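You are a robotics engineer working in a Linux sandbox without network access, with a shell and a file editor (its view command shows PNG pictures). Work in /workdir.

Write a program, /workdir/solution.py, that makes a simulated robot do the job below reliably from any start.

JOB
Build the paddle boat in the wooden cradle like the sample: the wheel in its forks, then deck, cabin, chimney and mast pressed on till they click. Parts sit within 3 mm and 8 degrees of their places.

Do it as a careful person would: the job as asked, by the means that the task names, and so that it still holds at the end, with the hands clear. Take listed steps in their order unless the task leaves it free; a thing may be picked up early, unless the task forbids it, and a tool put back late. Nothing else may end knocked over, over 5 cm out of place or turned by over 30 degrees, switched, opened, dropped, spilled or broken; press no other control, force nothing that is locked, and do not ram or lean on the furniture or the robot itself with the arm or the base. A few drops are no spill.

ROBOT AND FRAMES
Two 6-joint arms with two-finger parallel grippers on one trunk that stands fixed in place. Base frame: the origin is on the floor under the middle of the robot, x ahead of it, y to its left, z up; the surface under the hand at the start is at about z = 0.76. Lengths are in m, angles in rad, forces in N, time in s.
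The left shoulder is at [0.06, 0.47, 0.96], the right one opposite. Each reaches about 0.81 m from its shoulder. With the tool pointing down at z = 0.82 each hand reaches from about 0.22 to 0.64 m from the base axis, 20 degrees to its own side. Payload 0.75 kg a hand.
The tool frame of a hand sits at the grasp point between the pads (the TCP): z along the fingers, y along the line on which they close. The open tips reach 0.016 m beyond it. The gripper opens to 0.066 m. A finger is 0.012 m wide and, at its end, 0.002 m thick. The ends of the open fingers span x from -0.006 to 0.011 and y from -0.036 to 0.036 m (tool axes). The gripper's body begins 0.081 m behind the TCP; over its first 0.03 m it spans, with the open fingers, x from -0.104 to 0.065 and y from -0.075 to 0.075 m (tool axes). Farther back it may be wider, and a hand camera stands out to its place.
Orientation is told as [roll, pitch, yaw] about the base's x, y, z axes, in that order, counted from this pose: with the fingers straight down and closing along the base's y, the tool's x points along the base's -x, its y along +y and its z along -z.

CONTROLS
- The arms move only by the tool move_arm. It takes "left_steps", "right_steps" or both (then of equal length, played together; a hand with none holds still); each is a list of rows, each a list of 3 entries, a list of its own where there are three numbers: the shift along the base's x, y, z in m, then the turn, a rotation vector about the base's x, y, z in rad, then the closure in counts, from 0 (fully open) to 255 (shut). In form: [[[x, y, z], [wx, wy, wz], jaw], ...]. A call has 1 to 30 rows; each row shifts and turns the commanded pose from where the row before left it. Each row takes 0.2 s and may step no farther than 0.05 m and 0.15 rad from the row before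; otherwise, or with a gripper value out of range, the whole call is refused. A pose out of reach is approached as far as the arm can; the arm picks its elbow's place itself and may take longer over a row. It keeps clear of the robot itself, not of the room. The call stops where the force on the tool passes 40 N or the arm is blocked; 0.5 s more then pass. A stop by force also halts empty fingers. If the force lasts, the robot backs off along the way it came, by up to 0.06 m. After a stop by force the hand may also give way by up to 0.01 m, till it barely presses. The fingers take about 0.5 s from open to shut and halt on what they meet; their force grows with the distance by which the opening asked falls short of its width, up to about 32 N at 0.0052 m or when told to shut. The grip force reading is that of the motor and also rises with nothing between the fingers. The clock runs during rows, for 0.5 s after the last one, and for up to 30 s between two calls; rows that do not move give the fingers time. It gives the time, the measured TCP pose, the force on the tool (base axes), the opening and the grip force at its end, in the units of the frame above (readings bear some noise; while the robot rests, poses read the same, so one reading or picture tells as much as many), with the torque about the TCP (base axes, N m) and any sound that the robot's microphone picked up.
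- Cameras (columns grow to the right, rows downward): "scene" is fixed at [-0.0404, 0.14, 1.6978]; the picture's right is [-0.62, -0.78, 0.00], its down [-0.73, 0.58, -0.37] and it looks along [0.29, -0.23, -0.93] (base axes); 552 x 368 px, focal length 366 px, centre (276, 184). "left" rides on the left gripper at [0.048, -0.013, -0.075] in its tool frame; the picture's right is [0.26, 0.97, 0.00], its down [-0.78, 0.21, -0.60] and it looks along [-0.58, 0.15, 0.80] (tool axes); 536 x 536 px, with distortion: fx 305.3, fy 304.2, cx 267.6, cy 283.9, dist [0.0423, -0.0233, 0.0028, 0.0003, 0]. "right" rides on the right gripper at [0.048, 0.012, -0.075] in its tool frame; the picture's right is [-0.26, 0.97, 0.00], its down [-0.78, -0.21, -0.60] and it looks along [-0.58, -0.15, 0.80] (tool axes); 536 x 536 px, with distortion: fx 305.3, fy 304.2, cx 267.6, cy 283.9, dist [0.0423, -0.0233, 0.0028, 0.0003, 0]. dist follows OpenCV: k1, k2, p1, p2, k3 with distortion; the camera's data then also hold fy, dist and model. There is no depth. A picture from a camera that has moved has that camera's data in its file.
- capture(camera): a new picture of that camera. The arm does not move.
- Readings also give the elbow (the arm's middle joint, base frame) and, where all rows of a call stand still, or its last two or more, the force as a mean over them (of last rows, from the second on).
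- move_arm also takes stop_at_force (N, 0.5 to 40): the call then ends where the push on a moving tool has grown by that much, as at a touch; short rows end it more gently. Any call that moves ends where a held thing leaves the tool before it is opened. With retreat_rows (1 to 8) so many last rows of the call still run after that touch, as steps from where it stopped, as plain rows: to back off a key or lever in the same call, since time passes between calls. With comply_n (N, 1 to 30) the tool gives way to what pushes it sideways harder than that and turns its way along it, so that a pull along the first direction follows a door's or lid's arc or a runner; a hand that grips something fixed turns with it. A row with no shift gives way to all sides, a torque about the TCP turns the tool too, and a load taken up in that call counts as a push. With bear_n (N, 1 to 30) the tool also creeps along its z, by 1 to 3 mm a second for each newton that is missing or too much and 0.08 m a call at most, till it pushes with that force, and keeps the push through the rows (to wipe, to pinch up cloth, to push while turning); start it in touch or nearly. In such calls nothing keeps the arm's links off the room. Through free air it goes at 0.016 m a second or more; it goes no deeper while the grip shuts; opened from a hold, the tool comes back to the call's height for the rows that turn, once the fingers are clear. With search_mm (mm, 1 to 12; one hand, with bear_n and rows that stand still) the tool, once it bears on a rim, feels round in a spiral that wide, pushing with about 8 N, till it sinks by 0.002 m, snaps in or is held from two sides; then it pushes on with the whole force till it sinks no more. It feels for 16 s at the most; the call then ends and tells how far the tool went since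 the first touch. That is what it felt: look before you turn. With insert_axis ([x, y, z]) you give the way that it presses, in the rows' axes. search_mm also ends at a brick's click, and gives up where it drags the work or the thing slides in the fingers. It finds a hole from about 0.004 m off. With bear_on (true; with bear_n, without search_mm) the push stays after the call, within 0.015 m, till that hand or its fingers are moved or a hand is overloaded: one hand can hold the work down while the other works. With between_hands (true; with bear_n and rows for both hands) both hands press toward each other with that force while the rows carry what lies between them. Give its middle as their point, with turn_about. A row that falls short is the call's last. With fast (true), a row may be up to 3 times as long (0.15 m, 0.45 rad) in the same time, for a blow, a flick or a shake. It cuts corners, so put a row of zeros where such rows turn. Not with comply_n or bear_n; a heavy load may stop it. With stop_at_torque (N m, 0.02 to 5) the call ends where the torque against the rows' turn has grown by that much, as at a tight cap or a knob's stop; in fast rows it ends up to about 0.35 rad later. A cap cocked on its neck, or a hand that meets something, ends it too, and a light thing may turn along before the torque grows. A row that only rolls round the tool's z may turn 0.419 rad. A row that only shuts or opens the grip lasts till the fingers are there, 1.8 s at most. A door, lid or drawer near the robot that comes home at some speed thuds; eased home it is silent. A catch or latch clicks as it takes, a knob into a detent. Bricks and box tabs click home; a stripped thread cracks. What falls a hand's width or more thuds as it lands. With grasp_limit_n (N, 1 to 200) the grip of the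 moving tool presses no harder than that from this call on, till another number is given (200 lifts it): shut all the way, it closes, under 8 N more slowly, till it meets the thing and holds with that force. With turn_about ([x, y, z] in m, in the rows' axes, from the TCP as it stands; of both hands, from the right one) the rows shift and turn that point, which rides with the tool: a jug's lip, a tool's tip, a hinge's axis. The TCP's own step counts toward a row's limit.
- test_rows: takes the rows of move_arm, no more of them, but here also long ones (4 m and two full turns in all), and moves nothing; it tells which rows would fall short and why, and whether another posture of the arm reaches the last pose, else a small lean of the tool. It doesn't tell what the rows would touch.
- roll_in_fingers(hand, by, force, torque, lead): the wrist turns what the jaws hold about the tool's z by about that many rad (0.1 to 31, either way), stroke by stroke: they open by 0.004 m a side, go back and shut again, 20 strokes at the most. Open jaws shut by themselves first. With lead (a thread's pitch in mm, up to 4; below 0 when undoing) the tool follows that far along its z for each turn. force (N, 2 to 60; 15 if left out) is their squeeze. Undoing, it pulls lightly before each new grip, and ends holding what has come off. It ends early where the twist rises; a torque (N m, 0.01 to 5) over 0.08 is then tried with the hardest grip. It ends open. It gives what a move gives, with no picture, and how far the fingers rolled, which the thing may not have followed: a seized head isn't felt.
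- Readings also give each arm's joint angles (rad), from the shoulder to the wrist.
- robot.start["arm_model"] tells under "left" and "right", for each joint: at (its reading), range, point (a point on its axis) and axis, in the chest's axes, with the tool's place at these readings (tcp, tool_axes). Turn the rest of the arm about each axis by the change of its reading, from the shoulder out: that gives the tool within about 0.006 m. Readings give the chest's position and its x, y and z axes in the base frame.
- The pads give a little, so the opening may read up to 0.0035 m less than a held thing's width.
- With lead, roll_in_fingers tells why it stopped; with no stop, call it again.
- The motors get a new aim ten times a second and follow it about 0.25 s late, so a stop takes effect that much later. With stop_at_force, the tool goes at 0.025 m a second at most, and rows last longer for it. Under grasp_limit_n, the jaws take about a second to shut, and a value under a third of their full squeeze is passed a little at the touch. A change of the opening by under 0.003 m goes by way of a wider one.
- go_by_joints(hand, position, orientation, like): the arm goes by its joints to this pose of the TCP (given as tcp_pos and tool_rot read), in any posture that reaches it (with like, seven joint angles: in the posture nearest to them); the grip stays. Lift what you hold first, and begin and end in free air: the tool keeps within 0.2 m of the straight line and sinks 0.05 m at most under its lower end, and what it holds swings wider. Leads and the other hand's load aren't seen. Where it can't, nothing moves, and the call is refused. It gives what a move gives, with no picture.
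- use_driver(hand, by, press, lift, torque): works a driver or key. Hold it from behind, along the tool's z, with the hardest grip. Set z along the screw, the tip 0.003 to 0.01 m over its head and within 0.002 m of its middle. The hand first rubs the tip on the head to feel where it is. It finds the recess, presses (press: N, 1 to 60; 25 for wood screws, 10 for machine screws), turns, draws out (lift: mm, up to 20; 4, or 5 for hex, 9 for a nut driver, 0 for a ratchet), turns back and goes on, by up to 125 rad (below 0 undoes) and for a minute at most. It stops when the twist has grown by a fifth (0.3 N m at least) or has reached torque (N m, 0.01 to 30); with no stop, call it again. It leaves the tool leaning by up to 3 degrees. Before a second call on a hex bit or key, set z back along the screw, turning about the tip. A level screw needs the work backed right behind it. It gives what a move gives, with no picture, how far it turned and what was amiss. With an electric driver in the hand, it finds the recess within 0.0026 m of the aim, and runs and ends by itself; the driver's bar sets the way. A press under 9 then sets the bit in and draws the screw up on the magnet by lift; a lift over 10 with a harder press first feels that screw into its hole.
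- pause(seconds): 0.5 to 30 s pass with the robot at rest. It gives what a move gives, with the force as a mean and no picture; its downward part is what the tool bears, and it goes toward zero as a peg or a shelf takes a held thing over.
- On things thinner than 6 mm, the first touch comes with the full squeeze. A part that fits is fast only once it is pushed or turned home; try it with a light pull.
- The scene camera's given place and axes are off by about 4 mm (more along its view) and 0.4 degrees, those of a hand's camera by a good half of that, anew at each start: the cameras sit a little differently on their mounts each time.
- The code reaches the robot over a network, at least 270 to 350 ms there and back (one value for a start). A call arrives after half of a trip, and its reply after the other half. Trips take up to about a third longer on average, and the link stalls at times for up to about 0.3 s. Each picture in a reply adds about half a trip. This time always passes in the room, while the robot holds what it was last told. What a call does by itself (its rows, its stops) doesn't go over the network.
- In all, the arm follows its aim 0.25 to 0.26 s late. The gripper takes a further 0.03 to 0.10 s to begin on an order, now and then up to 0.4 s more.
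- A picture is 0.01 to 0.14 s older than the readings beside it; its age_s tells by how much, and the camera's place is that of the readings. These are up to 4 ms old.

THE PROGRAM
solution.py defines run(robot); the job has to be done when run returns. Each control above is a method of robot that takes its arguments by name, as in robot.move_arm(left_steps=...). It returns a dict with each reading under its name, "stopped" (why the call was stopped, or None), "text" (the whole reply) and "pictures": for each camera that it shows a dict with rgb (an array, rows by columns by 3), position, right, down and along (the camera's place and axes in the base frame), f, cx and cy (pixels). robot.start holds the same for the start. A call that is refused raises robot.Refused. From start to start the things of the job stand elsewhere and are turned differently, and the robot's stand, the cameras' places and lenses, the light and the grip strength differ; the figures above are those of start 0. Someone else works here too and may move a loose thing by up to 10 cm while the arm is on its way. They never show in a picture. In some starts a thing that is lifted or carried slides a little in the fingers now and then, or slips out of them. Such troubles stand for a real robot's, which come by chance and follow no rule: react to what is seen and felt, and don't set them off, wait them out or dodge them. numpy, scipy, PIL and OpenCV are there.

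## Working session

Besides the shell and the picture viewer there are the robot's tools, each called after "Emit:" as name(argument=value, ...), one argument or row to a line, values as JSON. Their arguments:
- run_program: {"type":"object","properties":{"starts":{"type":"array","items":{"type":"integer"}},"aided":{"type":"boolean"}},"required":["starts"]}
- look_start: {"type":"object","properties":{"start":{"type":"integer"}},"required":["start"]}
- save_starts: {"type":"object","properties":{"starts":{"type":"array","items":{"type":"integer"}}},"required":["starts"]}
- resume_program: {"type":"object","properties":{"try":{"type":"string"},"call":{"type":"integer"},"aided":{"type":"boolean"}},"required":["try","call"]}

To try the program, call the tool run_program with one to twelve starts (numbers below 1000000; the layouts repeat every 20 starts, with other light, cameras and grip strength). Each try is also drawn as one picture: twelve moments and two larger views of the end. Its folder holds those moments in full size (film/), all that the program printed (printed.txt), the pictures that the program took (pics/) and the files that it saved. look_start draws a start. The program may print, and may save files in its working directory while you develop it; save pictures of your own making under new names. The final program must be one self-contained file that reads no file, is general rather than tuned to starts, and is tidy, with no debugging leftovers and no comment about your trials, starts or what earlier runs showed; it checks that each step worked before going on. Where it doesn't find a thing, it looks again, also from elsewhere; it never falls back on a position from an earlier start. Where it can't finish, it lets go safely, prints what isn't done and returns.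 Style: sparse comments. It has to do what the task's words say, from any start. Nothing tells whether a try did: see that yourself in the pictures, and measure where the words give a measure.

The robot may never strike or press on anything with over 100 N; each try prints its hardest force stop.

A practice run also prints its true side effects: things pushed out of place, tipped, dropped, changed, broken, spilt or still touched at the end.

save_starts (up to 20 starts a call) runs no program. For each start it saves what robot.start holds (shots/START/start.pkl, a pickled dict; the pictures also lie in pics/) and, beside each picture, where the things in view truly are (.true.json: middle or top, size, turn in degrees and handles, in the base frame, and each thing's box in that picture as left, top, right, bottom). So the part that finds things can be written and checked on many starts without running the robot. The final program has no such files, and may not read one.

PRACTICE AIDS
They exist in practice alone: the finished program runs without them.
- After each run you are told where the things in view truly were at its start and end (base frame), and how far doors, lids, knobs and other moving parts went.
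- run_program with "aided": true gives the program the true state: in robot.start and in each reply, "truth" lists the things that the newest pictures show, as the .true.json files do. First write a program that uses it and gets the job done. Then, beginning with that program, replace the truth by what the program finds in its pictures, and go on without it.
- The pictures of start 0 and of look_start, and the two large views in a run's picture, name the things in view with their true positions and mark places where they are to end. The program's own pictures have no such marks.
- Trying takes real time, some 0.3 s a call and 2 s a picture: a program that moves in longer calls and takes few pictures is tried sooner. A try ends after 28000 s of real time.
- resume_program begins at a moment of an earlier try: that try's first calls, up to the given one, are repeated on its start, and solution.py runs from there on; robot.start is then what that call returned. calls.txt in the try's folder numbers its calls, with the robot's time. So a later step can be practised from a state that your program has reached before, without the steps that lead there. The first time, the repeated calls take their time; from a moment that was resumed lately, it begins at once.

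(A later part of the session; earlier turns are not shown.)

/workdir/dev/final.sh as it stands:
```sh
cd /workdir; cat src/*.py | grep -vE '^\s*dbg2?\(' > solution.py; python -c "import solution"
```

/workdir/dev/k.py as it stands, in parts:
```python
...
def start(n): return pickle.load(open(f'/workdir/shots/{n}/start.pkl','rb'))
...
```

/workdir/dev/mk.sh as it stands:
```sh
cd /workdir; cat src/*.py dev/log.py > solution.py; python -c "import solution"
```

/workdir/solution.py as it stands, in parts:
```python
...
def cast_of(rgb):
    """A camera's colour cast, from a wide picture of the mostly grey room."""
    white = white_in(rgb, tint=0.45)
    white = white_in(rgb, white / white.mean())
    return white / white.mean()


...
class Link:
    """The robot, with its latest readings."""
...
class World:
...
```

Emit:
run_program(
  starts=[7016,8174,8048,8141,8076,8042,8128,8138,8146,8067,8171,7008],
  aided=false,
)

```text
start 7016: the program ran to its end; ended at 952 s after 388 calls; force stops 0; side effects: none; picture: runs/071_start7016/film.png
truly, at the start (base frame, m): red hull middle [0.387, 0.371, 0.774], turned 32.0 degrees; green paddle wheel middle [0.418, 0.249, 0.779], turned -86.0 degrees; yellow deck middle [0.302, -0.086, 0.766], turned -95.0 degrees; blue cabin middle [0.425, -0.044, 0.778], turned -145.0 degrees; orange chimney middle [0.447, 0.139, 0.782], turned -109.0 degrees; purple mast middle [0.441, -0.187, 0.764], turned 174.0 degrees; kitchen scale tare button middle [0.519, -0.155, 0.779], slid to -0.0 (shut 0.0, open 0.002); glued sample boat middle [0.502, 0.176, 0.817], turned -90.0 degrees; kitchen scale middle [0.605, -0.1, 0.769], turned -90.0 degrees; marker pen middle [0.555, 0.2, 0.769], turned -78.0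 degrees; olive towel middle [0.695, 0.299, 0.781]; sealer timer middle [0.727, -0.017, 0.79], turned to -51.4 degrees (shut -120.0, open 120.0)
truly, at the end (base frame, m): red hull middle [0.376, 0.114, 0.784], turned -90.0 degrees; green paddle wheel middle [0.376, 0.178, 0.791], turned -90.0 degrees; yellow deck middle [0.376, 0.114, 0.798], turned -90.0 degrees; blue cabin middle [0.376, 0.104, 0.816], turned -89.0 degrees; orange chimney middle [0.376, 0.14, 0.82], turned 153.0 degrees; purple mast middle [0.375, 0.076, 0.831], turned 91.0 degrees; glued sample boat middle [0.502, 0.176, 0.817], turned -90.0 degrees; kitchen scale tare button middle [0.519, -0.155, 0.779], slid to -0.0 (shut 0.0, open 0.002); marker pen middle [0.555, 0.2, 0.769], turned -78.0 degrees
truly, parts that move: kitchen scale tare button slides from 0 (shut) to 2 (open) mm: -0 at the start, -0 to -0 on the way, -0 at the end; sealer timer turns from -120 (shut) to 120 (open) degrees: -51.4 at the start, -51.4 to -51.4 on the way, -51.4 at the end; top stock drawer slides from 0 (shut) to 475 (open) mm: 0 at the start, 0 to 0 on the way, 0 at the end; second stock drawer slides from 0 (shut) to 475 (open) mm: 0 at the start, 0 to 0 on the way, 0 at the end; tool cupboard door turns from 0 (shut) to 108 (open) degrees: 0 at the start, 0 to 0 on the way, 0 at the end; sealer arm turns from -20 (shut) to 0 (open) degrees: -20 at the start, -20 to -20 on the way, -20 at the end
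the wheel does not sit in its place
the boat does not sit in the cradle
The boat is built.
calls 388 pictures 123 real 1683 cpu 194

start 8174: the program ran to its end; ended at 1011 s after 394 calls; force stops 0; side effects: none; picture: runs/071_start8174/film.png
truly, at the start (base frame, m): red hull middle [0.401, 0.403, 0.774], turned -90.0 degrees; green paddle wheel middle [0.48, 0.31, 0.779], turned -90.0 degrees; yellow deck middle [0.36, -0.044, 0.766], turned -101.0 degrees; blue cabin middle [0.356, 0.154, 0.778], turned 154.0 degrees; orange chimney middle [0.505, 0.099, 0.782], turned 58.0 degrees; purple mast middle [0.373, 0.059, 0.772], turned 99.0 degrees; glued sample boat middle [0.552, 0.226, 0.817], turned -90.0 degrees; kitchen scale tare button middle [0.569, -0.105, 0.779], slid to -0.0 (shut 0.0, open 0.002); marker pen middle [0.605, 0.25, 0.769], turned -78.0 degrees; kitchen scale middle [0.655, -0.05, 0.769], turned -90.0 degrees; olive towel middle [0.745, 0.35, 0.781]
truly, at the end (base frame, m): red hull middle [0.426, 0.164, 0.784], turned -90.0 degrees; green paddle wheel middle [0.427, 0.227, 0.791], turned -90.0 degrees; yellow deck middle [0.426, 0.164, 0.798], turned -90.0 degrees; blue cabin middle [0.426, 0.154, 0.816], turned 90.0 degrees; orange chimney middle [0.426, 0.19, 0.82], turned 103.0 degrees; purple mast middle [0.426, 0.126, 0.831], turned 89.0 degrees; glued sample boat middle [0.552, 0.226, 0.817], turned -90.0 degrees; marker pen middle [0.605, 0.25, 0.769], turned -78.0 degrees
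truly, parts that move: kitchen scale tare button slides from 0 (shut) to 2 (open) mm: -0 at the start, -0 to -0 on the way, -0 at the end; sealer timer turns from -120 (shut) to 120 (open) degrees: -51.4 at the start, -51.4 to -51.4 on the way, -51.4 at the end; tool cupboard door turns from 0 (shut) to 108 (open) degrees: 0 at the start, 0 to 0 on the way, 0 at the end; sealer arm turns from -20 (shut) to 0 (open) degrees: -20 at the start, -20 to -20 on the way, -20 at the end
the chimney is not in the fingers as it was
The boat is built.
calls 394 pictures 123 real 1839 cpu 234

start 8048: the program ran to its end; ended at 730 s after 290 calls; force stops 0; side effects: none; picture: runs/071_start8048/film.png
truly, at the start (base frame, m): red hull middle [0.462, 0.225, 0.774], turned -179.0 degrees; green paddle wheel middle [0.377, 0.148, 0.779], turned -85.0 degrees; yellow deck middle [0.259, -0.205, 0.766], turned -93.0 degrees; blue cabin middle [0.403, -0.074, 0.778], turned 151.0 degrees; orange chimney middle [0.46, -0.062, 0.782], turned 66.0 degrees; purple mast middle [0.36, -0.127, 0.764], turned 119.0 degrees; glued sample boat middle [0.452, 0.076, 0.817], turned -90.0 degrees; marker pen middle [0.505, 0.1, 0.769], turned -78.0 degrees; kitchen scale tare button middle [0.469, -0.255, 0.779], slid to -0.0 (shut 0.0, open 0.002); kitchen scale middle [0.555, -0.2, 0.769], turned -90.0 degrees; olive towel middle [0.645, 0.199, 0.781]; sealer timer middle [0.677, -0.117, 0.79], turned to -51.4 degrees (shut -120.0, open 120.0)
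truly, at the end (base frame, m): red hull middle [0.325, 0.013, 0.784], turned -90.0 degrees; green paddle wheel middle [0.324, 0.076, 0.791], turned -90.0 degrees; yellow deck middle [0.325, 0.013, 0.798], turned -90.0 degrees; blue cabin middle [0.325, 0.003, 0.816], turned -90.0 degrees; orange chimney middle [0.325, 0.039, 0.82], turned 106.0 degrees; purple mast middle [0.325, -0.025, 0.831], turned 90.0 degrees; kitchen scale tare button middle [0.469, -0.255, 0.779], slid to -0.0 (shut 0.0, open 0.002); kitchen scale middle [0.555, -0.2, 0.769], turned -90.0 degrees; glued sample boat middle [0.452, 0.076, 0.817], turned -90.0 degrees; marker pen middle [0.505, 0.1, 0.769], turned -78.0 degrees
truly, parts that move: kitchen scale tare button slides from 0 (shut) to 2 (open) mm: -0 at the start, -0 to -0 on the way, -0 at the end; sealer timer turns from -120 (shut) to 120 (open) degrees: -51.4 at the start, -51.4 to -51.4 on the way, -51.4 at the end; sealer arm turns from -20 (shut) to 0 (open) degrees: -20 at the start, -20 to -20 on the way, -20 at the end
The boat is built.
calls 290 pictures 95 real 1513 cpu 174

start 8141: the program ran to its end; ended at 953 s after 378 calls; force stops 0; side effects: none; picture: runs/071_start8141/film.png
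truly, at the start (base frame, m): red hull middle [0.393, 0.327, 0.774], turned -9.0 degrees; green paddle wheel middle [0.471, 0.204, 0.779], turned -105.0 degrees; yellow deck middle [0.415, -0.221, 0.766], turned 169.0 degrees; blue cabin middle [0.471, -0.087, 0.778], turned -14.0 degrees; orange chimney middle [0.582, -0.024, 0.782], turned -106.0 degrees; purple mast middle [0.438, 0.009, 0.774], turned -126.0 degrees; glued sample boat middle [0.552, 0.126, 0.817], turned -90.0 degrees; marker pen middle [0.605, 0.15, 0.769], turned -78.0 degrees; kitchen scale tare button middle [0.569, -0.205, 0.779], slid to -0.0 (shut 0.0, open 0.002); kitchen scale middle [0.655, -0.15, 0.769], turned -90.0 degrees; olive towel middle [0.745, 0.25, 0.781]
truly, at the end (base frame, m): red hull middle [0.424, 0.065, 0.784], turned -90.0 degrees; green paddle wheel middle [0.426, 0.128, 0.791], turned -90.0 degrees; yellow deck middle [0.424, 0.065, 0.798], turned -90.0 degrees; blue cabin middle [0.424, 0.055, 0.816], turned 90.0 degrees; orange chimney middle [0.424, 0.091, 0.82], turned 161.0 degrees; purple mast middle [0.424, 0.027, 0.831], turned 90.0 degrees; kitchen scale tare button middle [0.569, -0.205, 0.779], slid to -0.0 (shut 0.0, open 0.002); glued sample boat middle [0.552, 0.126, 0.817], turned -90.0 degrees
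truly, parts that move: kitchen scale tare button slides from 0 (shut) to 2 (open) mm: -0 at the start, -0 to -0 on the way, -0 at the end; sealer timer turns from -120 (shut) to 120 (open) degrees: -51.4 at the start, -51.4 to -51.4 on the way, -51.4 at the end; sealer arm turns from -20 (shut) to 0 (open) degrees: -20 at the start, -20 to -20 on the way, -20 at the end; tool cupboard door turns from 0 (shut) to 108 (open) degrees: 0 at the start, 0 to 0 on the way, 0 at the end
The boat is built.
calls 378 pictures 106 real 1711 cpu 202

start 8076: the program ran to its end; ended at 786 s after 324 calls; force stops 0; side effects: none; picture: runs/071_start8076/film.png
truly, at the start (base frame, m): red hull middle [0.387, 0.371, 0.774], turned 32.0 degrees; green paddle wheel middle [0.418, 0.249, 0.779], turned -86.0 degrees; yellow deck middle [0.302, -0.086, 0.766], turned -95.0 degrees; blue cabin middle [0.425, -0.044, 0.778], turned -145.0 degrees; orange chimney middle [0.447, 0.139, 0.782], turned -109.0 degrees; purple mast middle [0.441, -0.187, 0.764], turned 174.0 degrees; glued sample boat middle [0.502, 0.176, 0.817], turned -90.0 degrees; kitchen scale tare button middle [0.519, -0.155, 0.779], slid to -0.0 (shut 0.0, open 0.002); marker pen middle [0.555, 0.2, 0.769], turned -78.0 degrees; kitchen scale middle [0.605, -0.1, 0.769], turned -90.0 degrees; olive towel middle [0.695, 0.299, 0.781]
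truly, at the end (base frame, m): red hull middle [0.376, 0.114, 0.784], turned -90.0 degrees; green paddle wheel middle [0.377, 0.177, 0.791], turned -90.0 degrees; yellow deck middle [0.376, 0.114, 0.798], turned -90.0 degrees; blue cabin middle [0.376, 0.104, 0.816], turned -89.0 degrees; orange chimney middle [0.376, 0.14, 0.82], turned 141.0 degrees; purple mast middle [0.375, 0.076, 0.831], turned 90.0 degrees; glued sample boat middle [0.502, 0.176, 0.817], turned -90.0 degrees; kitchen scale tare button middle [0.519, -0.155, 0.779], slid to -0.0 (shut 0.0, open 0.002); marker pen middle [0.555, 0.2, 0.769], turned -78.0 degrees
truly, parts that move: kitchen scale tare button slides from 0 (shut) to 2 (open) mm: -0 at the start, -0 to -0 on the way, -0 at the end; sealer timer turns from -120 (shut) to 120 (open) degrees: -51.4 at the start, -51.4 to -51.4 on the way, -51.4 at the end
the arm was stopped: stopped in row 4 (left hand): the held thing left the tool; the commanded pose is now the measured one
The boat is built.
calls 324 pictures 98 real 1496 cpu 157

start 8042: the program ran to its end; ended at 671 s after 268 calls; force stops 0; side effects: none; picture: runs/071_start8042/film.png
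truly, at the start (base frame, m): red hull middle [0.36, 0.297, 0.774], turned -84.0 degrees; green paddle wheel middle [0.457, 0.207, 0.779], turned -70.0 degrees; yellow deck middle [0.341, -0.164, 0.766], turned -93.0 degrees; blue cabin middle [0.435, -0.24, 0.778], turned 68.0 degrees; orange chimney middle [0.424, -0.074, 0.782], turned -146.0 degrees; purple mast middle [0.436, -0.153, 0.764], turned -70.0 degrees; glued sample boat middle [0.552, 0.126, 0.817], turned -90.0 degrees; kitchen scale tare button middle [0.569, -0.205, 0.779], slid to -0.0 (shut 0.0, open 0.002)
truly, at the end (base frame, m): red hull middle [0.425, 0.064, 0.784], turned -90.0 degrees; green paddle wheel middle [0.424, 0.128, 0.791], turned -90.0 degrees; yellow deck middle [0.425, 0.064, 0.798], turned -90.0 degrees; blue cabin middle [0.425, 0.054, 0.816], turned 90.0 degrees; orange chimney middle [0.425, 0.09, 0.82], turned 164.0 degrees; purple mast middle [0.425, 0.026, 0.831], turned 90.0 degrees; kitchen scale tare button middle [0.569, -0.205, 0.779], slid to -0.0 (shut 0.0, open 0.002); glued sample boat middle [0.552, 0.126, 0.817], turned -90.0 degrees
truly, parts that move: kitchen scale tare button slides from 0 (shut) to 2 (open) mm: -0 at the start, -0 to -0 on the way, -0 at the end; sealer timer turns from -120 (shut) to 120 (open) degrees: -51.4 at the start, -51.4 to -51.4 on the way, -51.4 at the end
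The boat is built.
calls 268 pictures 87 real 1365 cpu 147

start 8128: the program ran to its end; ended at 902 s after 378 calls; force stops 0; side effects: none; picture: runs/071_start8128/film.png
truly, at the start (base frame, m): red hull middle [0.462, 0.225, 0.774], turned -179.0 degrees; green paddle wheel middle [0.377, 0.148, 0.779], turned -85.0 degrees; yellow deck middle [0.259, -0.205, 0.766], turned -93.0 degrees; blue cabin middle [0.403, -0.074, 0.778], turned 151.0 degrees; orange chimney middle [0.46, -0.062, 0.782], turned 66.0 degrees; purple mast middle [0.36, -0.127, 0.764], turned 119.0 degrees; glued sample boat middle [0.452, 0.076, 0.817], turned -90.0 degrees; marker pen middle [0.505, 0.1, 0.769], turned -78.0 degrees; kitchen scale tare button middle [0.469, -0.255, 0.779], slid to -0.0 (shut 0.0, open 0.002); kitchen scale middle [0.555, -0.2, 0.769], turned -90.0 degrees; olive towel middle [0.645, 0.199, 0.781]
truly, at the end (base frame, m): red hull middle [0.325, 0.014, 0.784], turned -90.0 degrees; green paddle wheel middle [0.326, 0.077, 0.791], turned -90.0 degrees; yellow deck middle [0.325, 0.014, 0.798], turned -90.0 degrees; blue cabin middle [0.325, 0.004, 0.816], turned -91.0 degrees; orange chimney middle [0.325, 0.04, 0.82], turned 112.0 degrees; purple mast middle [0.325, -0.024, 0.831], turned 91.0 degrees; kitchen scale tare button middle [0.469, -0.255, 0.779], slid to -0.0 (shut 0.0, open 0.002); kitchen scale middle [0.555, -0.2, 0.769], turned -90.0 degrees; glued sample boat middle [0.452, 0.076, 0.817], turned -90.0 degrees; marker pen middle [0.505, 0.1, 0.769], turned -78.0 degrees
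truly, parts that move: kitchen scale tare button slides from 0 (shut) to 2 (open) mm: -0 at the start, -0 to -0 on the way, -0 at the end; sealer timer turns from -120 (shut) to 120 (open) degrees: -51.4 at the start, -51.4 to -51.4 on the way, -51.4 at the end; sealer arm turns from -20 (shut) to 0 (open) degrees: -20 at the start, -20 to -20 on the way, -20 at the end
The boat is built.
calls 378 pictures 112 real 1708 cpu 195

start 8138: the program ran to its end; ended at 894 s after 359 calls; force stops 0; side effects: none; picture: runs/071_start8138/film.png
truly, at the start (base frame, m): red hull middle [0.383, 0.373, 0.774], turned 148.0 degrees; green paddle wheel middle [0.339, 0.203, 0.779], turned -97.0 degrees; yellow deck middle [0.274, -0.166, 0.766], turned -109.0 degrees; blue cabin middle [0.395, -0.108, 0.778], turned -170.0 degrees; orange chimney middle [0.447, -0.024, 0.782], turned -105.0 degrees; purple mast middle [0.337, 0.016, 0.774], turned 68.0 degrees; kitchen scale tare button middle [0.469, -0.205, 0.779], slid to -0.0 (shut 0.0, open 0.002); glued sample boat middle [0.452, 0.126, 0.817], turned -90.0 degrees; kitchen scale middle [0.555, -0.15, 0.769], turned -90.0 degrees; marker pen middle [0.505, 0.15, 0.769], turned -78.0 degrees; sealer timer middle [0.677, -0.067, 0.79], turned to -51.4 degrees (shut -120.0, open 120.0); olive towel middle [0.645, 0.249, 0.781]
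truly, at the end (base frame, m): red hull middle [0.324, 0.064, 0.784], turned -90.0 degrees; green paddle wheel middle [0.325, 0.127, 0.791], turned -90.0 degrees; yellow deck middle [0.324, 0.064, 0.798], turned -90.0 degrees; blue cabin middle [0.324, 0.053, 0.816], turned -90.0 degrees; orange chimney middle [0.324, 0.089, 0.82], turned -142.0 degrees; purple mast middle [0.324, 0.025, 0.831], turned 92.0 degrees; kitchen scale tare button middle [0.469, -0.205, 0.779], slid to -0.0 (shut 0.0, open 0.002); glued sample boat middle [0.452, 0.126, 0.817], turned -90.0 degrees; marker pen middle [0.505, 0.15, 0.769], turned -78.0 degrees; kitchen scale middle [0.555, -0.15, 0.769], turned -90.0 degrees; olive towel middle [0.645, 0.249, 0.781]
truly, parts that move: kitchen scale tare button slides from 0 (shut) to 2 (open) mm: -0 at the start, -0 to -0 on the way, -0 at the end; sealer timer turns from -120 (shut) to 120 (open) degrees: -51.4 at the start, -51.4 to -51.4 on the way, -51.4 at the end; sealer arm turns from -20 (shut) to 0 (open) degrees: -20 at the start, -20 to -20 on the way, -20 at the end
The boat is built.
calls 359 pictures 108 real 1729 cpu 211

start 8146: the program ran to its end; ended at 934 s after 379 calls; force stops 0; side effects: none; picture: runs/071_start8146/film.png
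truly, at the start (base frame, m): red hull middle [0.355, 0.258, 0.774], turned 20.0 degrees; green paddle wheel middle [0.409, 0.104, 0.779], turned -128.0 degrees; yellow deck middle [0.307, -0.251, 0.766], turned -101.0 degrees; blue cabin middle [0.526, -0.115, 0.778], turned -55.0 degrees; orange chimney middle [0.462, -0.193, 0.782], turned 91.0 degrees; purple mast middle [0.405, -0.159, 0.768], turned -19.0 degrees; glued sample boat middle [0.502, 0.026, 0.817], turned -90.0 degrees; marker pen middle [0.555, 0.05, 0.769], turned -78.0 degrees; kitchen scale tare button middle [0.519, -0.305, 0.779], slid to -0.0 (shut 0.0, open 0.002); kitchen scale middle [0.605, -0.25, 0.769], turned -90.0 degrees; olive towel middle [0.695, 0.15, 0.781]
truly, at the end (base frame, m): red hull middle [0.375, -0.036, 0.784], turned -90.0 degrees; green paddle wheel middle [0.374, 0.027, 0.791], turned -91.0 degrees; yellow deck middle [0.375, -0.036, 0.798], turned -90.0 degrees; blue cabin middle [0.375, -0.047, 0.816], turned -91.0 degrees; orange chimney middle [0.375, -0.011, 0.82], turned 137.0 degrees; purple mast middle [0.374, -0.074, 0.831], turned 92.0 degrees; kitchen scale tare button middle [0.519, -0.305, 0.779], slid to -0.0 (shut 0.0, open 0.002); kitchen scale middle [0.605, -0.25, 0.769], turned -90.0 degrees
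truly, parts that move: kitchen scale tare button slides from 0 (shut) to 2 (open) mm: -0 at the start, -0 to -0 on the way, -0 at the end; sealer timer turns from -120 (shut) to 120 (open) degrees: -51.4 at the start, -51.4 to -51.4 on the way, -51.4 at the end; sealer arm turns from -20 (shut) to 0 (open) degrees: -20 at the start, -20 to -20 on the way, -20 at the end; tool cupboard door turns from 0 (shut) to 108 (open) degrees: 0 at the start, 0 to 0 on the way, 0 at the end; top stock drawer slides from 0 (shut) to 475 (open) mm: 0 at the start, 0 to 0 on the way, 0 at the end; second stock drawer slides from 0 (shut) to 475 (open) mm: 0 at the start, 0 to 0 on the way, 0 at the end
The boat is built.
calls 379 pictures 113 real 1726 cpu 199

start 8067: the program ran to its end; ended at 820 s after 334 calls; force stops 0; side effects: none; picture: runs/071_start8067/film.png
truly, at the start (base frame, m): red hull middle [0.475, 0.382, 0.774], turned 8.0 degrees; green paddle wheel middle [0.342, 0.257, 0.779], turned -90.0 degrees; yellow deck middle [0.327, -0.102, 0.766], turned -95.0 degrees; blue cabin middle [0.441, 0.058, 0.778], turned 80.0 degrees; orange chimney middle [0.43, -0.008, 0.782], turned -51.0 degrees; purple mast middle [0.432, -0.181, 0.764], turned -58.0 degrees; kitchen scale tare button middle [0.519, -0.155, 0.779], slid to -0.0 (shut 0.0, open 0.002); glued sample boat middle [0.502, 0.176, 0.817], turned -90.0 degrees; kitchen scale middle [0.605, -0.1, 0.769], turned -90.0 degrees; marker pen middle [0.555, 0.2, 0.769], turned -78.0 degrees; olive towel middle [0.695, 0.299, 0.781]; sealer timer middle [0.727, -0.017, 0.79], turned to -51.4 degrees (shut -120.0, open 120.0)
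truly, at the end (base frame, m): red hull middle [0.374, 0.115, 0.784], turned -90.0 degrees; green paddle wheel middle [0.376, 0.179, 0.791], turned -90.0 degrees; yellow deck middle [0.374, 0.115, 0.798], turned -90.0 degrees; blue cabin middle [0.374, 0.105, 0.816], turned 90.0 degrees; orange chimney middle [0.375, 0.141, 0.82], turned -93.0 degrees; purple mast middle [0.374, 0.077, 0.831], turned 91.0 degrees; glued sample boat middle [0.502, 0.176, 0.817], turned -90.0 degrees; kitchen scale tare button middle [0.519, -0.155, 0.779], slid to -0.0 (shut 0.0, open 0.002); marker pen middle [0.555, 0.2, 0.769], turned -78.0 degrees
truly, parts that move: kitchen scale tare button slides from 0 (shut) to 2 (open) mm: -0 at the start, -0 to -0 on the way, -0 at the end; sealer timer turns from -120 (shut) to 120 (open) degrees: -51.4 at the start, -51.4 to -51.4 on the way, -51.4 at the end; sealer arm turns from -20 (shut) to 0 (open) degrees: -20 at the start, -20 to -20 on the way, -20 at the end
The boat is built.
calls 334 pictures 103 real 1569 cpu 179

start 8171: the program ran to its end; ended at 895 s after 360 calls; force stops 0; side effects: none; picture: runs/071_start8171/film.png
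truly, at the start (base frame, m): red hull middle [0.497, 0.341, 0.774], turned -173.0 degrees; green paddle wheel middle [0.407, 0.257, 0.779], turned -95.0 degrees; yellow deck middle [0.302, -0.107, 0.766], turned -92.0 degrees; blue cabin middle [0.535, 0.039, 0.778], turned -61.0 degrees; orange chimney middle [0.306, 0.057, 0.782], turned -28.0 degrees; purple mast middle [0.316, 0.142, 0.768], turned -69.0 degrees; kitchen scale tare button middle [0.519, -0.155, 0.779], slid to -0.0 (shut 0.0, open 0.002); glued sample boat middle [0.502, 0.176, 0.817], turned -90.0 degrees; kitchen scale middle [0.605, -0.1, 0.769], turned -90.0 degrees; marker pen middle [0.555, 0.2, 0.769], turned -78.0 degrees; sealer timer middle [0.727, -0.016, 0.79], turned to -51.4 degrees (shut -120.0, open 120.0)
truly, at the end (base frame, m): red hull middle [0.375, 0.114, 0.784], turned -90.0 degrees; green paddle wheel middle [0.375, 0.177, 0.791], turned -90.0 degrees; yellow deck middle [0.375, 0.114, 0.798], turned -90.0 degrees; blue cabin middle [0.375, 0.103, 0.816], turned -90.0 degrees; orange chimney middle [0.374, 0.139, 0.82], turned -69.0 degrees; purple mast middle [0.374, 0.076, 0.831], turned 94.0 degrees; glued sample boat middle [0.502, 0.176, 0.817], turned -90.0 degrees; marker pen middle [0.555, 0.2, 0.769], turned -78.0 degrees; kitchen scale tare button middle [0.519, -0.155, 0.779], slid to -0.0 (shut 0.0, open 0.002)
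truly, parts that move: kitchen scale tare button slides from 0 (shut) to 2 (open) mm: -0 at the start, -0 to -0 on the way, -0 at the end; sealer timer turns from -120 (shut) to 120 (open) degrees: -51.4 at the start, -51.4 to -51.4 on the way, -51.4 at the end; tool cupboard door turns from 0 (shut) to 108 (open) degrees: 0 at the start, 0 to 0 on the way, 0 at the end; top stock drawer slides from 0 (shut) to 475 (open) mm: 0 at the start, 0 to 0 on the way, 0 at the end; sealer arm turns from -20 (shut) to 0 (open) degrees: -20 at the start, -20 to -20 on the way, -20 at the end
The boat is built.
calls 360 pictures 111 real 1678 cpu 209

start 7008: the program ran to its end; ended at 730 s after 283 calls; force stops 0; side effects: none; picture: runs/071_start7008/film.png
truly, at the start (base frame, m): red hull middle [0.462, 0.225, 0.774], turned -179.0 degrees; green paddle wheel middle [0.377, 0.148, 0.779], turned -85.0 degrees; yellow deck middle [0.259, -0.205, 0.766], turned -93.0 degrees; blue cabin middle [0.403, -0.074, 0.778], turned 151.0 degrees; orange chimney middle [0.46, -0.062, 0.782], turned 66.0 degrees; purple mast middle [0.36, -0.127, 0.764], turned 119.0 degrees; glued sample boat middle [0.452, 0.076, 0.817], turned -90.0 degrees; marker pen middle [0.505, 0.1, 0.769], turned -78.0 degrees; kitchen scale tare button middle [0.469, -0.255, 0.779], slid to -0.0 (shut 0.0, open 0.002); kitchen scale middle [0.555, -0.2, 0.769], turned -90.0 degrees; olive towel middle [0.645, 0.199, 0.781]; sealer timer middle [0.677, -0.117, 0.79], turned to -51.4 degrees (shut -120.0, open 120.0)
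truly, at the end (base frame, m): red hull middle [0.324, 0.015, 0.784], turned -90.0 degrees; green paddle wheel middle [0.326, 0.079, 0.791], turned -90.0 degrees; yellow deck middle [0.324, 0.015, 0.798], turned -90.0 degrees; blue cabin middle [0.324, 0.005, 0.816], turned -91.0 degrees; orange chimney middle [0.324, 0.041, 0.82], turned 109.0 degrees; purple mast middle [0.325, -0.023, 0.831], turned 90.0 degrees; kitchen scale tare button middle [0.469, -0.255, 0.779], slid to -0.0 (shut 0.0, open 0.002); kitchen scale middle [0.555, -0.2, 0.769], turned -90.0 degrees; glued sample boat middle [0.452, 0.076, 0.817], turned -90.0 degrees; marker pen middle [0.505, 0.1, 0.769], turned -78.0 degrees
truly, parts that move: kitchen scale tare button slides from 0 (shut) to 2 (open) mm: -0 at the start, -0 to -0 on the way, -0 at the end; sealer timer turns from -120 (shut) to 120 (open) degrees: -51.4 at the start, -51.4 to -51.4 on the way, -51.4 at the end; sealer arm turns from -20 (shut) to 0 (open) degrees: -20 at the start, -20 to -20 on the way, -20 at the end
the chimney cannot be fitted as it sits in the fingers
The boat is built.
calls 283 pictures 93 real 1485 cpu 173
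```

```bash
cd /workdir && sh dev/final.sh && cp solution.py keep/final071.py && cp -r src keep/src071 && for d in runs/071_*; do echo "$d $(grep -E '^\S+ +(sample|rack|cradle) ' $d/dbg.txt | tail -3 | sed 's/array//;s/\[[0-9/]*\] *//' | tr '\n' ' ') pops $(grep -c 'heard.*pop' $d/dbg.txt) snaps $(grep -c 'heard.*snap' $d/dbg.txt) $(grep 'mast sits' $d/dbg.txt | tail -1 | grep -o '[-0-9.]* *\] 0') $(grep flag $d/dbg.txt | tail -1)"; done; sed -n 9,75p runs/071_start7016/dbg.txt | cut -c1-140
```

```text
runs/071_start7008 cradle (([325.,  22.]), 90) sample (([456.,  80.]), -90) rack (([ 377., -223.]), 0)  pops 0 snaps 4 -0.6] 0 [282/93]   flag -0.22 0.97
runs/071_start7016 cradle (([373., 124.]), 90) sample (([509., 175.]), -90) rack (([ 422., -129.]), 0)  pops 0 snaps 4 1.1] 0 [387/123]   flag 0.8 0.96
runs/071_start8042 cradle (([425.,  60.]), 90) sample (([552., 123.]), -90) rack (([ 470., -177.]), 0)  pops 0 snaps 4 -0.5] 0 [267/87]   flag 0.26 0.96
runs/071_start8048 cradle (([336.,  15.]), 90) sample (([459.,  82.]), -90) rack (([ 379., -224.]), 0)  pops 0 snaps 4 1. ] 0 [289/95]   flag 1.1 0.98
runs/071_start8067 cradle (([373., 108.]), 90) sample (([513., 175.]), -90) rack (([ 433., -128.]), 0)  pops 0 snaps 4 1.9] 0 [333/103]   flag 1.64 0.98
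runs/071_start8076 cradle (([373., 114.]), 90) sample (([504., 176.]), -90) rack (([ 422., -129.]), 0)  pops 0 snaps 4 0.5] 0 [323/98]   flag 0.72 0.98
runs/071_start8128 cradle (([328.,  18.]), 90) sample (([456.,  82.]), -90) rack (([ 378., -223.]), 0)  pops 1 snaps 5 0.4] 0 [377/112]   flag 0.64 0.93
runs/071_start8138 cradle (([322.,  70.]), 90) sample (([452., 121.]), -90) rack (([ 368., -177.]), 0)  pops 0 snaps 4 1.6] 0 [358/108]   flag 2.22 0.94
runs/071_start8141 cradle (([425.,  62.]), 90) sample (([553., 125.]), -90) rack (([ 466., -178.]), 0)  pops 1 snaps 5 0.2] 0 [377/106]   flag -1.6 0.89
runs/071_start8146 cradle (([381., -34.]), 90) sample (([508.,  31.]), -90) rack (([ 426., -274.]), 0)  pops 1 snaps 5 3.3] 0 [378/113]   flag 2.97 0.98
runs/071_start8171 cradle (([376., 115.]), 90) sample (([503., 187.]), -90) rack (([ 424., -116.]), 0)  pops 0 snaps 4 4.4] 0 [359/111]   flag 3.87 0.97
runs/071_start8174 cradle (([438., 160.]), 90) sample (([547., 232.]), -90) rack (([466., -73.]), 0)  pops 0 snaps 4 -0.2] 0 [393/123]   flag -0.22 0.98
[46/19]   at grip 0 [ 1.3 -0.  -0.1  0.1 -0.1  0.1]
[53/22]   look 4.7
[55/23]   look 0.95
[56/23]   down [-0.3 -0.3  0.2] [-7.5, 6.8, 6.4] 4
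[61/25]   hull sits [-0.2  0.3  0.1 -0.8 -0.1  0.1] 0.94 snaps 0 pops 0
[65/27] wheel left left True 0.0
[73/29]   at grip 0 [ 1.4 -1.9  1.1  0.3 -0.3  0.3]
[78/31]   look 8.26
[85/32]   look 1.11
[86/32]   down [ 0.6 -0.1  1. ] [-4.1, 4.1, 5.8] 4
[91/34]   wheel sits [   2.    -1.8   -1.   124.5 -129.2    0.3] 0.76 snaps 0 pops 0
[91/34] !! the wheel does not sit in its place
[95/36]   seat [ 4.  -0.   2.6 -1.  -4.  -0.4] 0.81 516
[101/39]   seat [ 4.   0.5  2.6  0.4 -3.8 -0.6] 0.83 868
[101/39] !! the boat does not sit in the cradle
[105/41] wheel left left False 0.0
[113/43]   at grip 0 [ 0.8 -0.6  1.3  0.1  0.2  0. ]
[131/49]   seat [ 0.3  0.1 -0.  -0.4  0.1 -0.7] 0.87 496
[135/51] wheel left left True 0.0
[142/53]   at grip 0 [ 0.5 -0.1 -1.2  0.4  0.3  0.4]
[147/55]   look 6.73
[151/56]   look 1.0
[152/56]   down [2.3 1.1 3.4] [-3.1, 3.9, 10.4] 4
[153/56]   down [2.4 1.1 3.5] [-3.9, 1.5, 2.1] 8
[154/56]   down [3.1 0.8 3.4] [4.3, -5.6, 9.5] 12
[155/57]   seen [   3.3    1.     3.4   -1.1 -124.4 -129.3]
[161/59]   watched [ 0.4  0.2 -1.6 -0.1  0.4 -0.2] 0.89
[161/59]   look 12.02
[165/61]   watched [ 0.1  0.1 -0.2 -0.1 -0.8 -0.2] 0.88
[165/61]   look 0.56
[166/61]   down [-1.  -0.3  0.2] [-0.7, 1.7, 3.7] 4
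[173/63]   wheel sits [-1.   0.1  1.5 -0.9  0.2 -0. ] 0.79 snaps 0 pops 0
[178/65] deck left left True 2.1
[188/67]   at grip 2 [ 0.3 -1.2  0.3 -0.3  0.2  0.5]
[195/70]   look 7.11
[201/71]   look 1.3
[202/71]   down [ 0.3 -1.1  3.5] [-2.5, 1.6, 7.5] 4
[203/71]   down [ 0.  -1.2  3.4] [-2.2, 0.9, 0.5] 8
[204/71]   down [ 0.  -0.9  3.4] [-0.7, 0.3, 3.9] 12
[205/72]   seen [-0.2 -1.   3.4  1.4  0.2 -0. ]
[210/74]   deck sits [-0.2  0.8  2.1 -0.8  0.   0.3] 0.91 snaps 0 pops 0
[216/75]   heard snap
[216/75]   fingertips on deck [ 0.7 -0.8  1.6] 3.5
[222/77] cabin left left True 2.6
[230/79]   at grip 0 [ 0.2  0.8 -0.9  0.1  0.4  0.1]
[235/81]   look 12.89
[238/82]   look 2.43
[241/83]   look 1.41
[242/83]   down [ 1.6 -0.7  1.2] [-0.5, 0.4, 4.7] 4
[243/83]   heard snap
[243/83]   down [ 1.7 -0.7  1.2] [-2.7, 2.9, 0.2] 8
[248/85]   seat [-0.4  0.1  0.6 -0.3  0.1 -0.3] 0.82 876
[248/85]   cabin sits [  -0.     0.2   -0.1   -0.     2.2 -178.9] 0.89 snaps 2 pops 0
[253/87] chimney left left True 0.0
[261/89]   at grip 0 [ 0.6 -0.4  0.  -0.1 -0.2  0.2]
[265/90]   no watcher
[268/92]   watched [ 1.2  1.3 -1.4 -2.1  1.1  0. ] 0.68
[268/92]   look 24.62
[278/94]   watched [ -0.9  -0.5   1.4   0.8  -0.3 -12.1] 0.74
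[278/94]   look 1.99
[283/96]   watched [ 0.2 -0.2 -0.8  0.1 -0.6 -0.1] 0.77
[283/96]   look 1.76
[290/98]   watched [-0.1  0.2  0.8  0.   0.9 12. ] 0.77
[290/98]   look 0.88
[291/98]   down [ 1.2 -0.8  1.4] [-0.9, 0.7, 4.9] 4
[292/98]   down [ 0.7 -0.7  1.2] [-4.6, 2.7, -0.5] 8
[293/98]   down [ 0.7 -0.6  0.9] [-0.7, -0.7, 1.1] 12
```

```bash
cd /workdir && cat >> dev/log.py <<'E'
def spoil():
    """Spoils the pictures, by a mode chosen from the start's layout."""
    import os, re
    st = {}
    def worse(camera, p):
        rgb, m = np.asarray(p['rgb'])[..., :3].astype(float), st['mode']
        if m == 0 and camera == 'scene': rgb = rgb.mean(2, keepdims=True) * np.ones(3)
        if m == 1 and camera != 'scene': rgb = rgb * (1.33, 1.06, 0.92)
        if m == 2: rgb = rgb * (0.58, 0.72, 0.85)
        return dict(p, rgb=np.clip(rgb, 0, 255).astype(np.uint8))
    _init, _cal = Link.__init__, World.calibrate
    def init(self, robot):
        found = re.findall(r'start(\d+)', os.getcwd())
        st['mode'] = int(found[0]) % 4 if found else __import__('zlib').crc32(np.asarray(robot.start['left_tcp_pos']).round(2).tobytes()) % 4
        st['fails'] = 2 * (st['mode'] == 3)
        print('spoil mode', st['mode'])
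        _init(self, robot)
        self.first = {c: dict(worse(c, p), cast=cast_of(worse(c, p)['rgb'])) for c, p in self.first.items()}
    _picture = Link.picture
    def calibrate(self, arm, views):
        ok = _cal(self, arm, views)
        if st['fails'] and arm.side == ('left', 'right')[st['fails'] - 1]:
            st['fails'] -= 1; return False
        return ok
    Link.__init__, World.calibrate = init, calibrate
    Link.picture = lambda self, camera: worse(camera, _picture(self, camera))
E
sh dev/mk.sh && echo 'spoil()' >> solution.py && python -c "import solution" && echo ok
```

```text
ok
```

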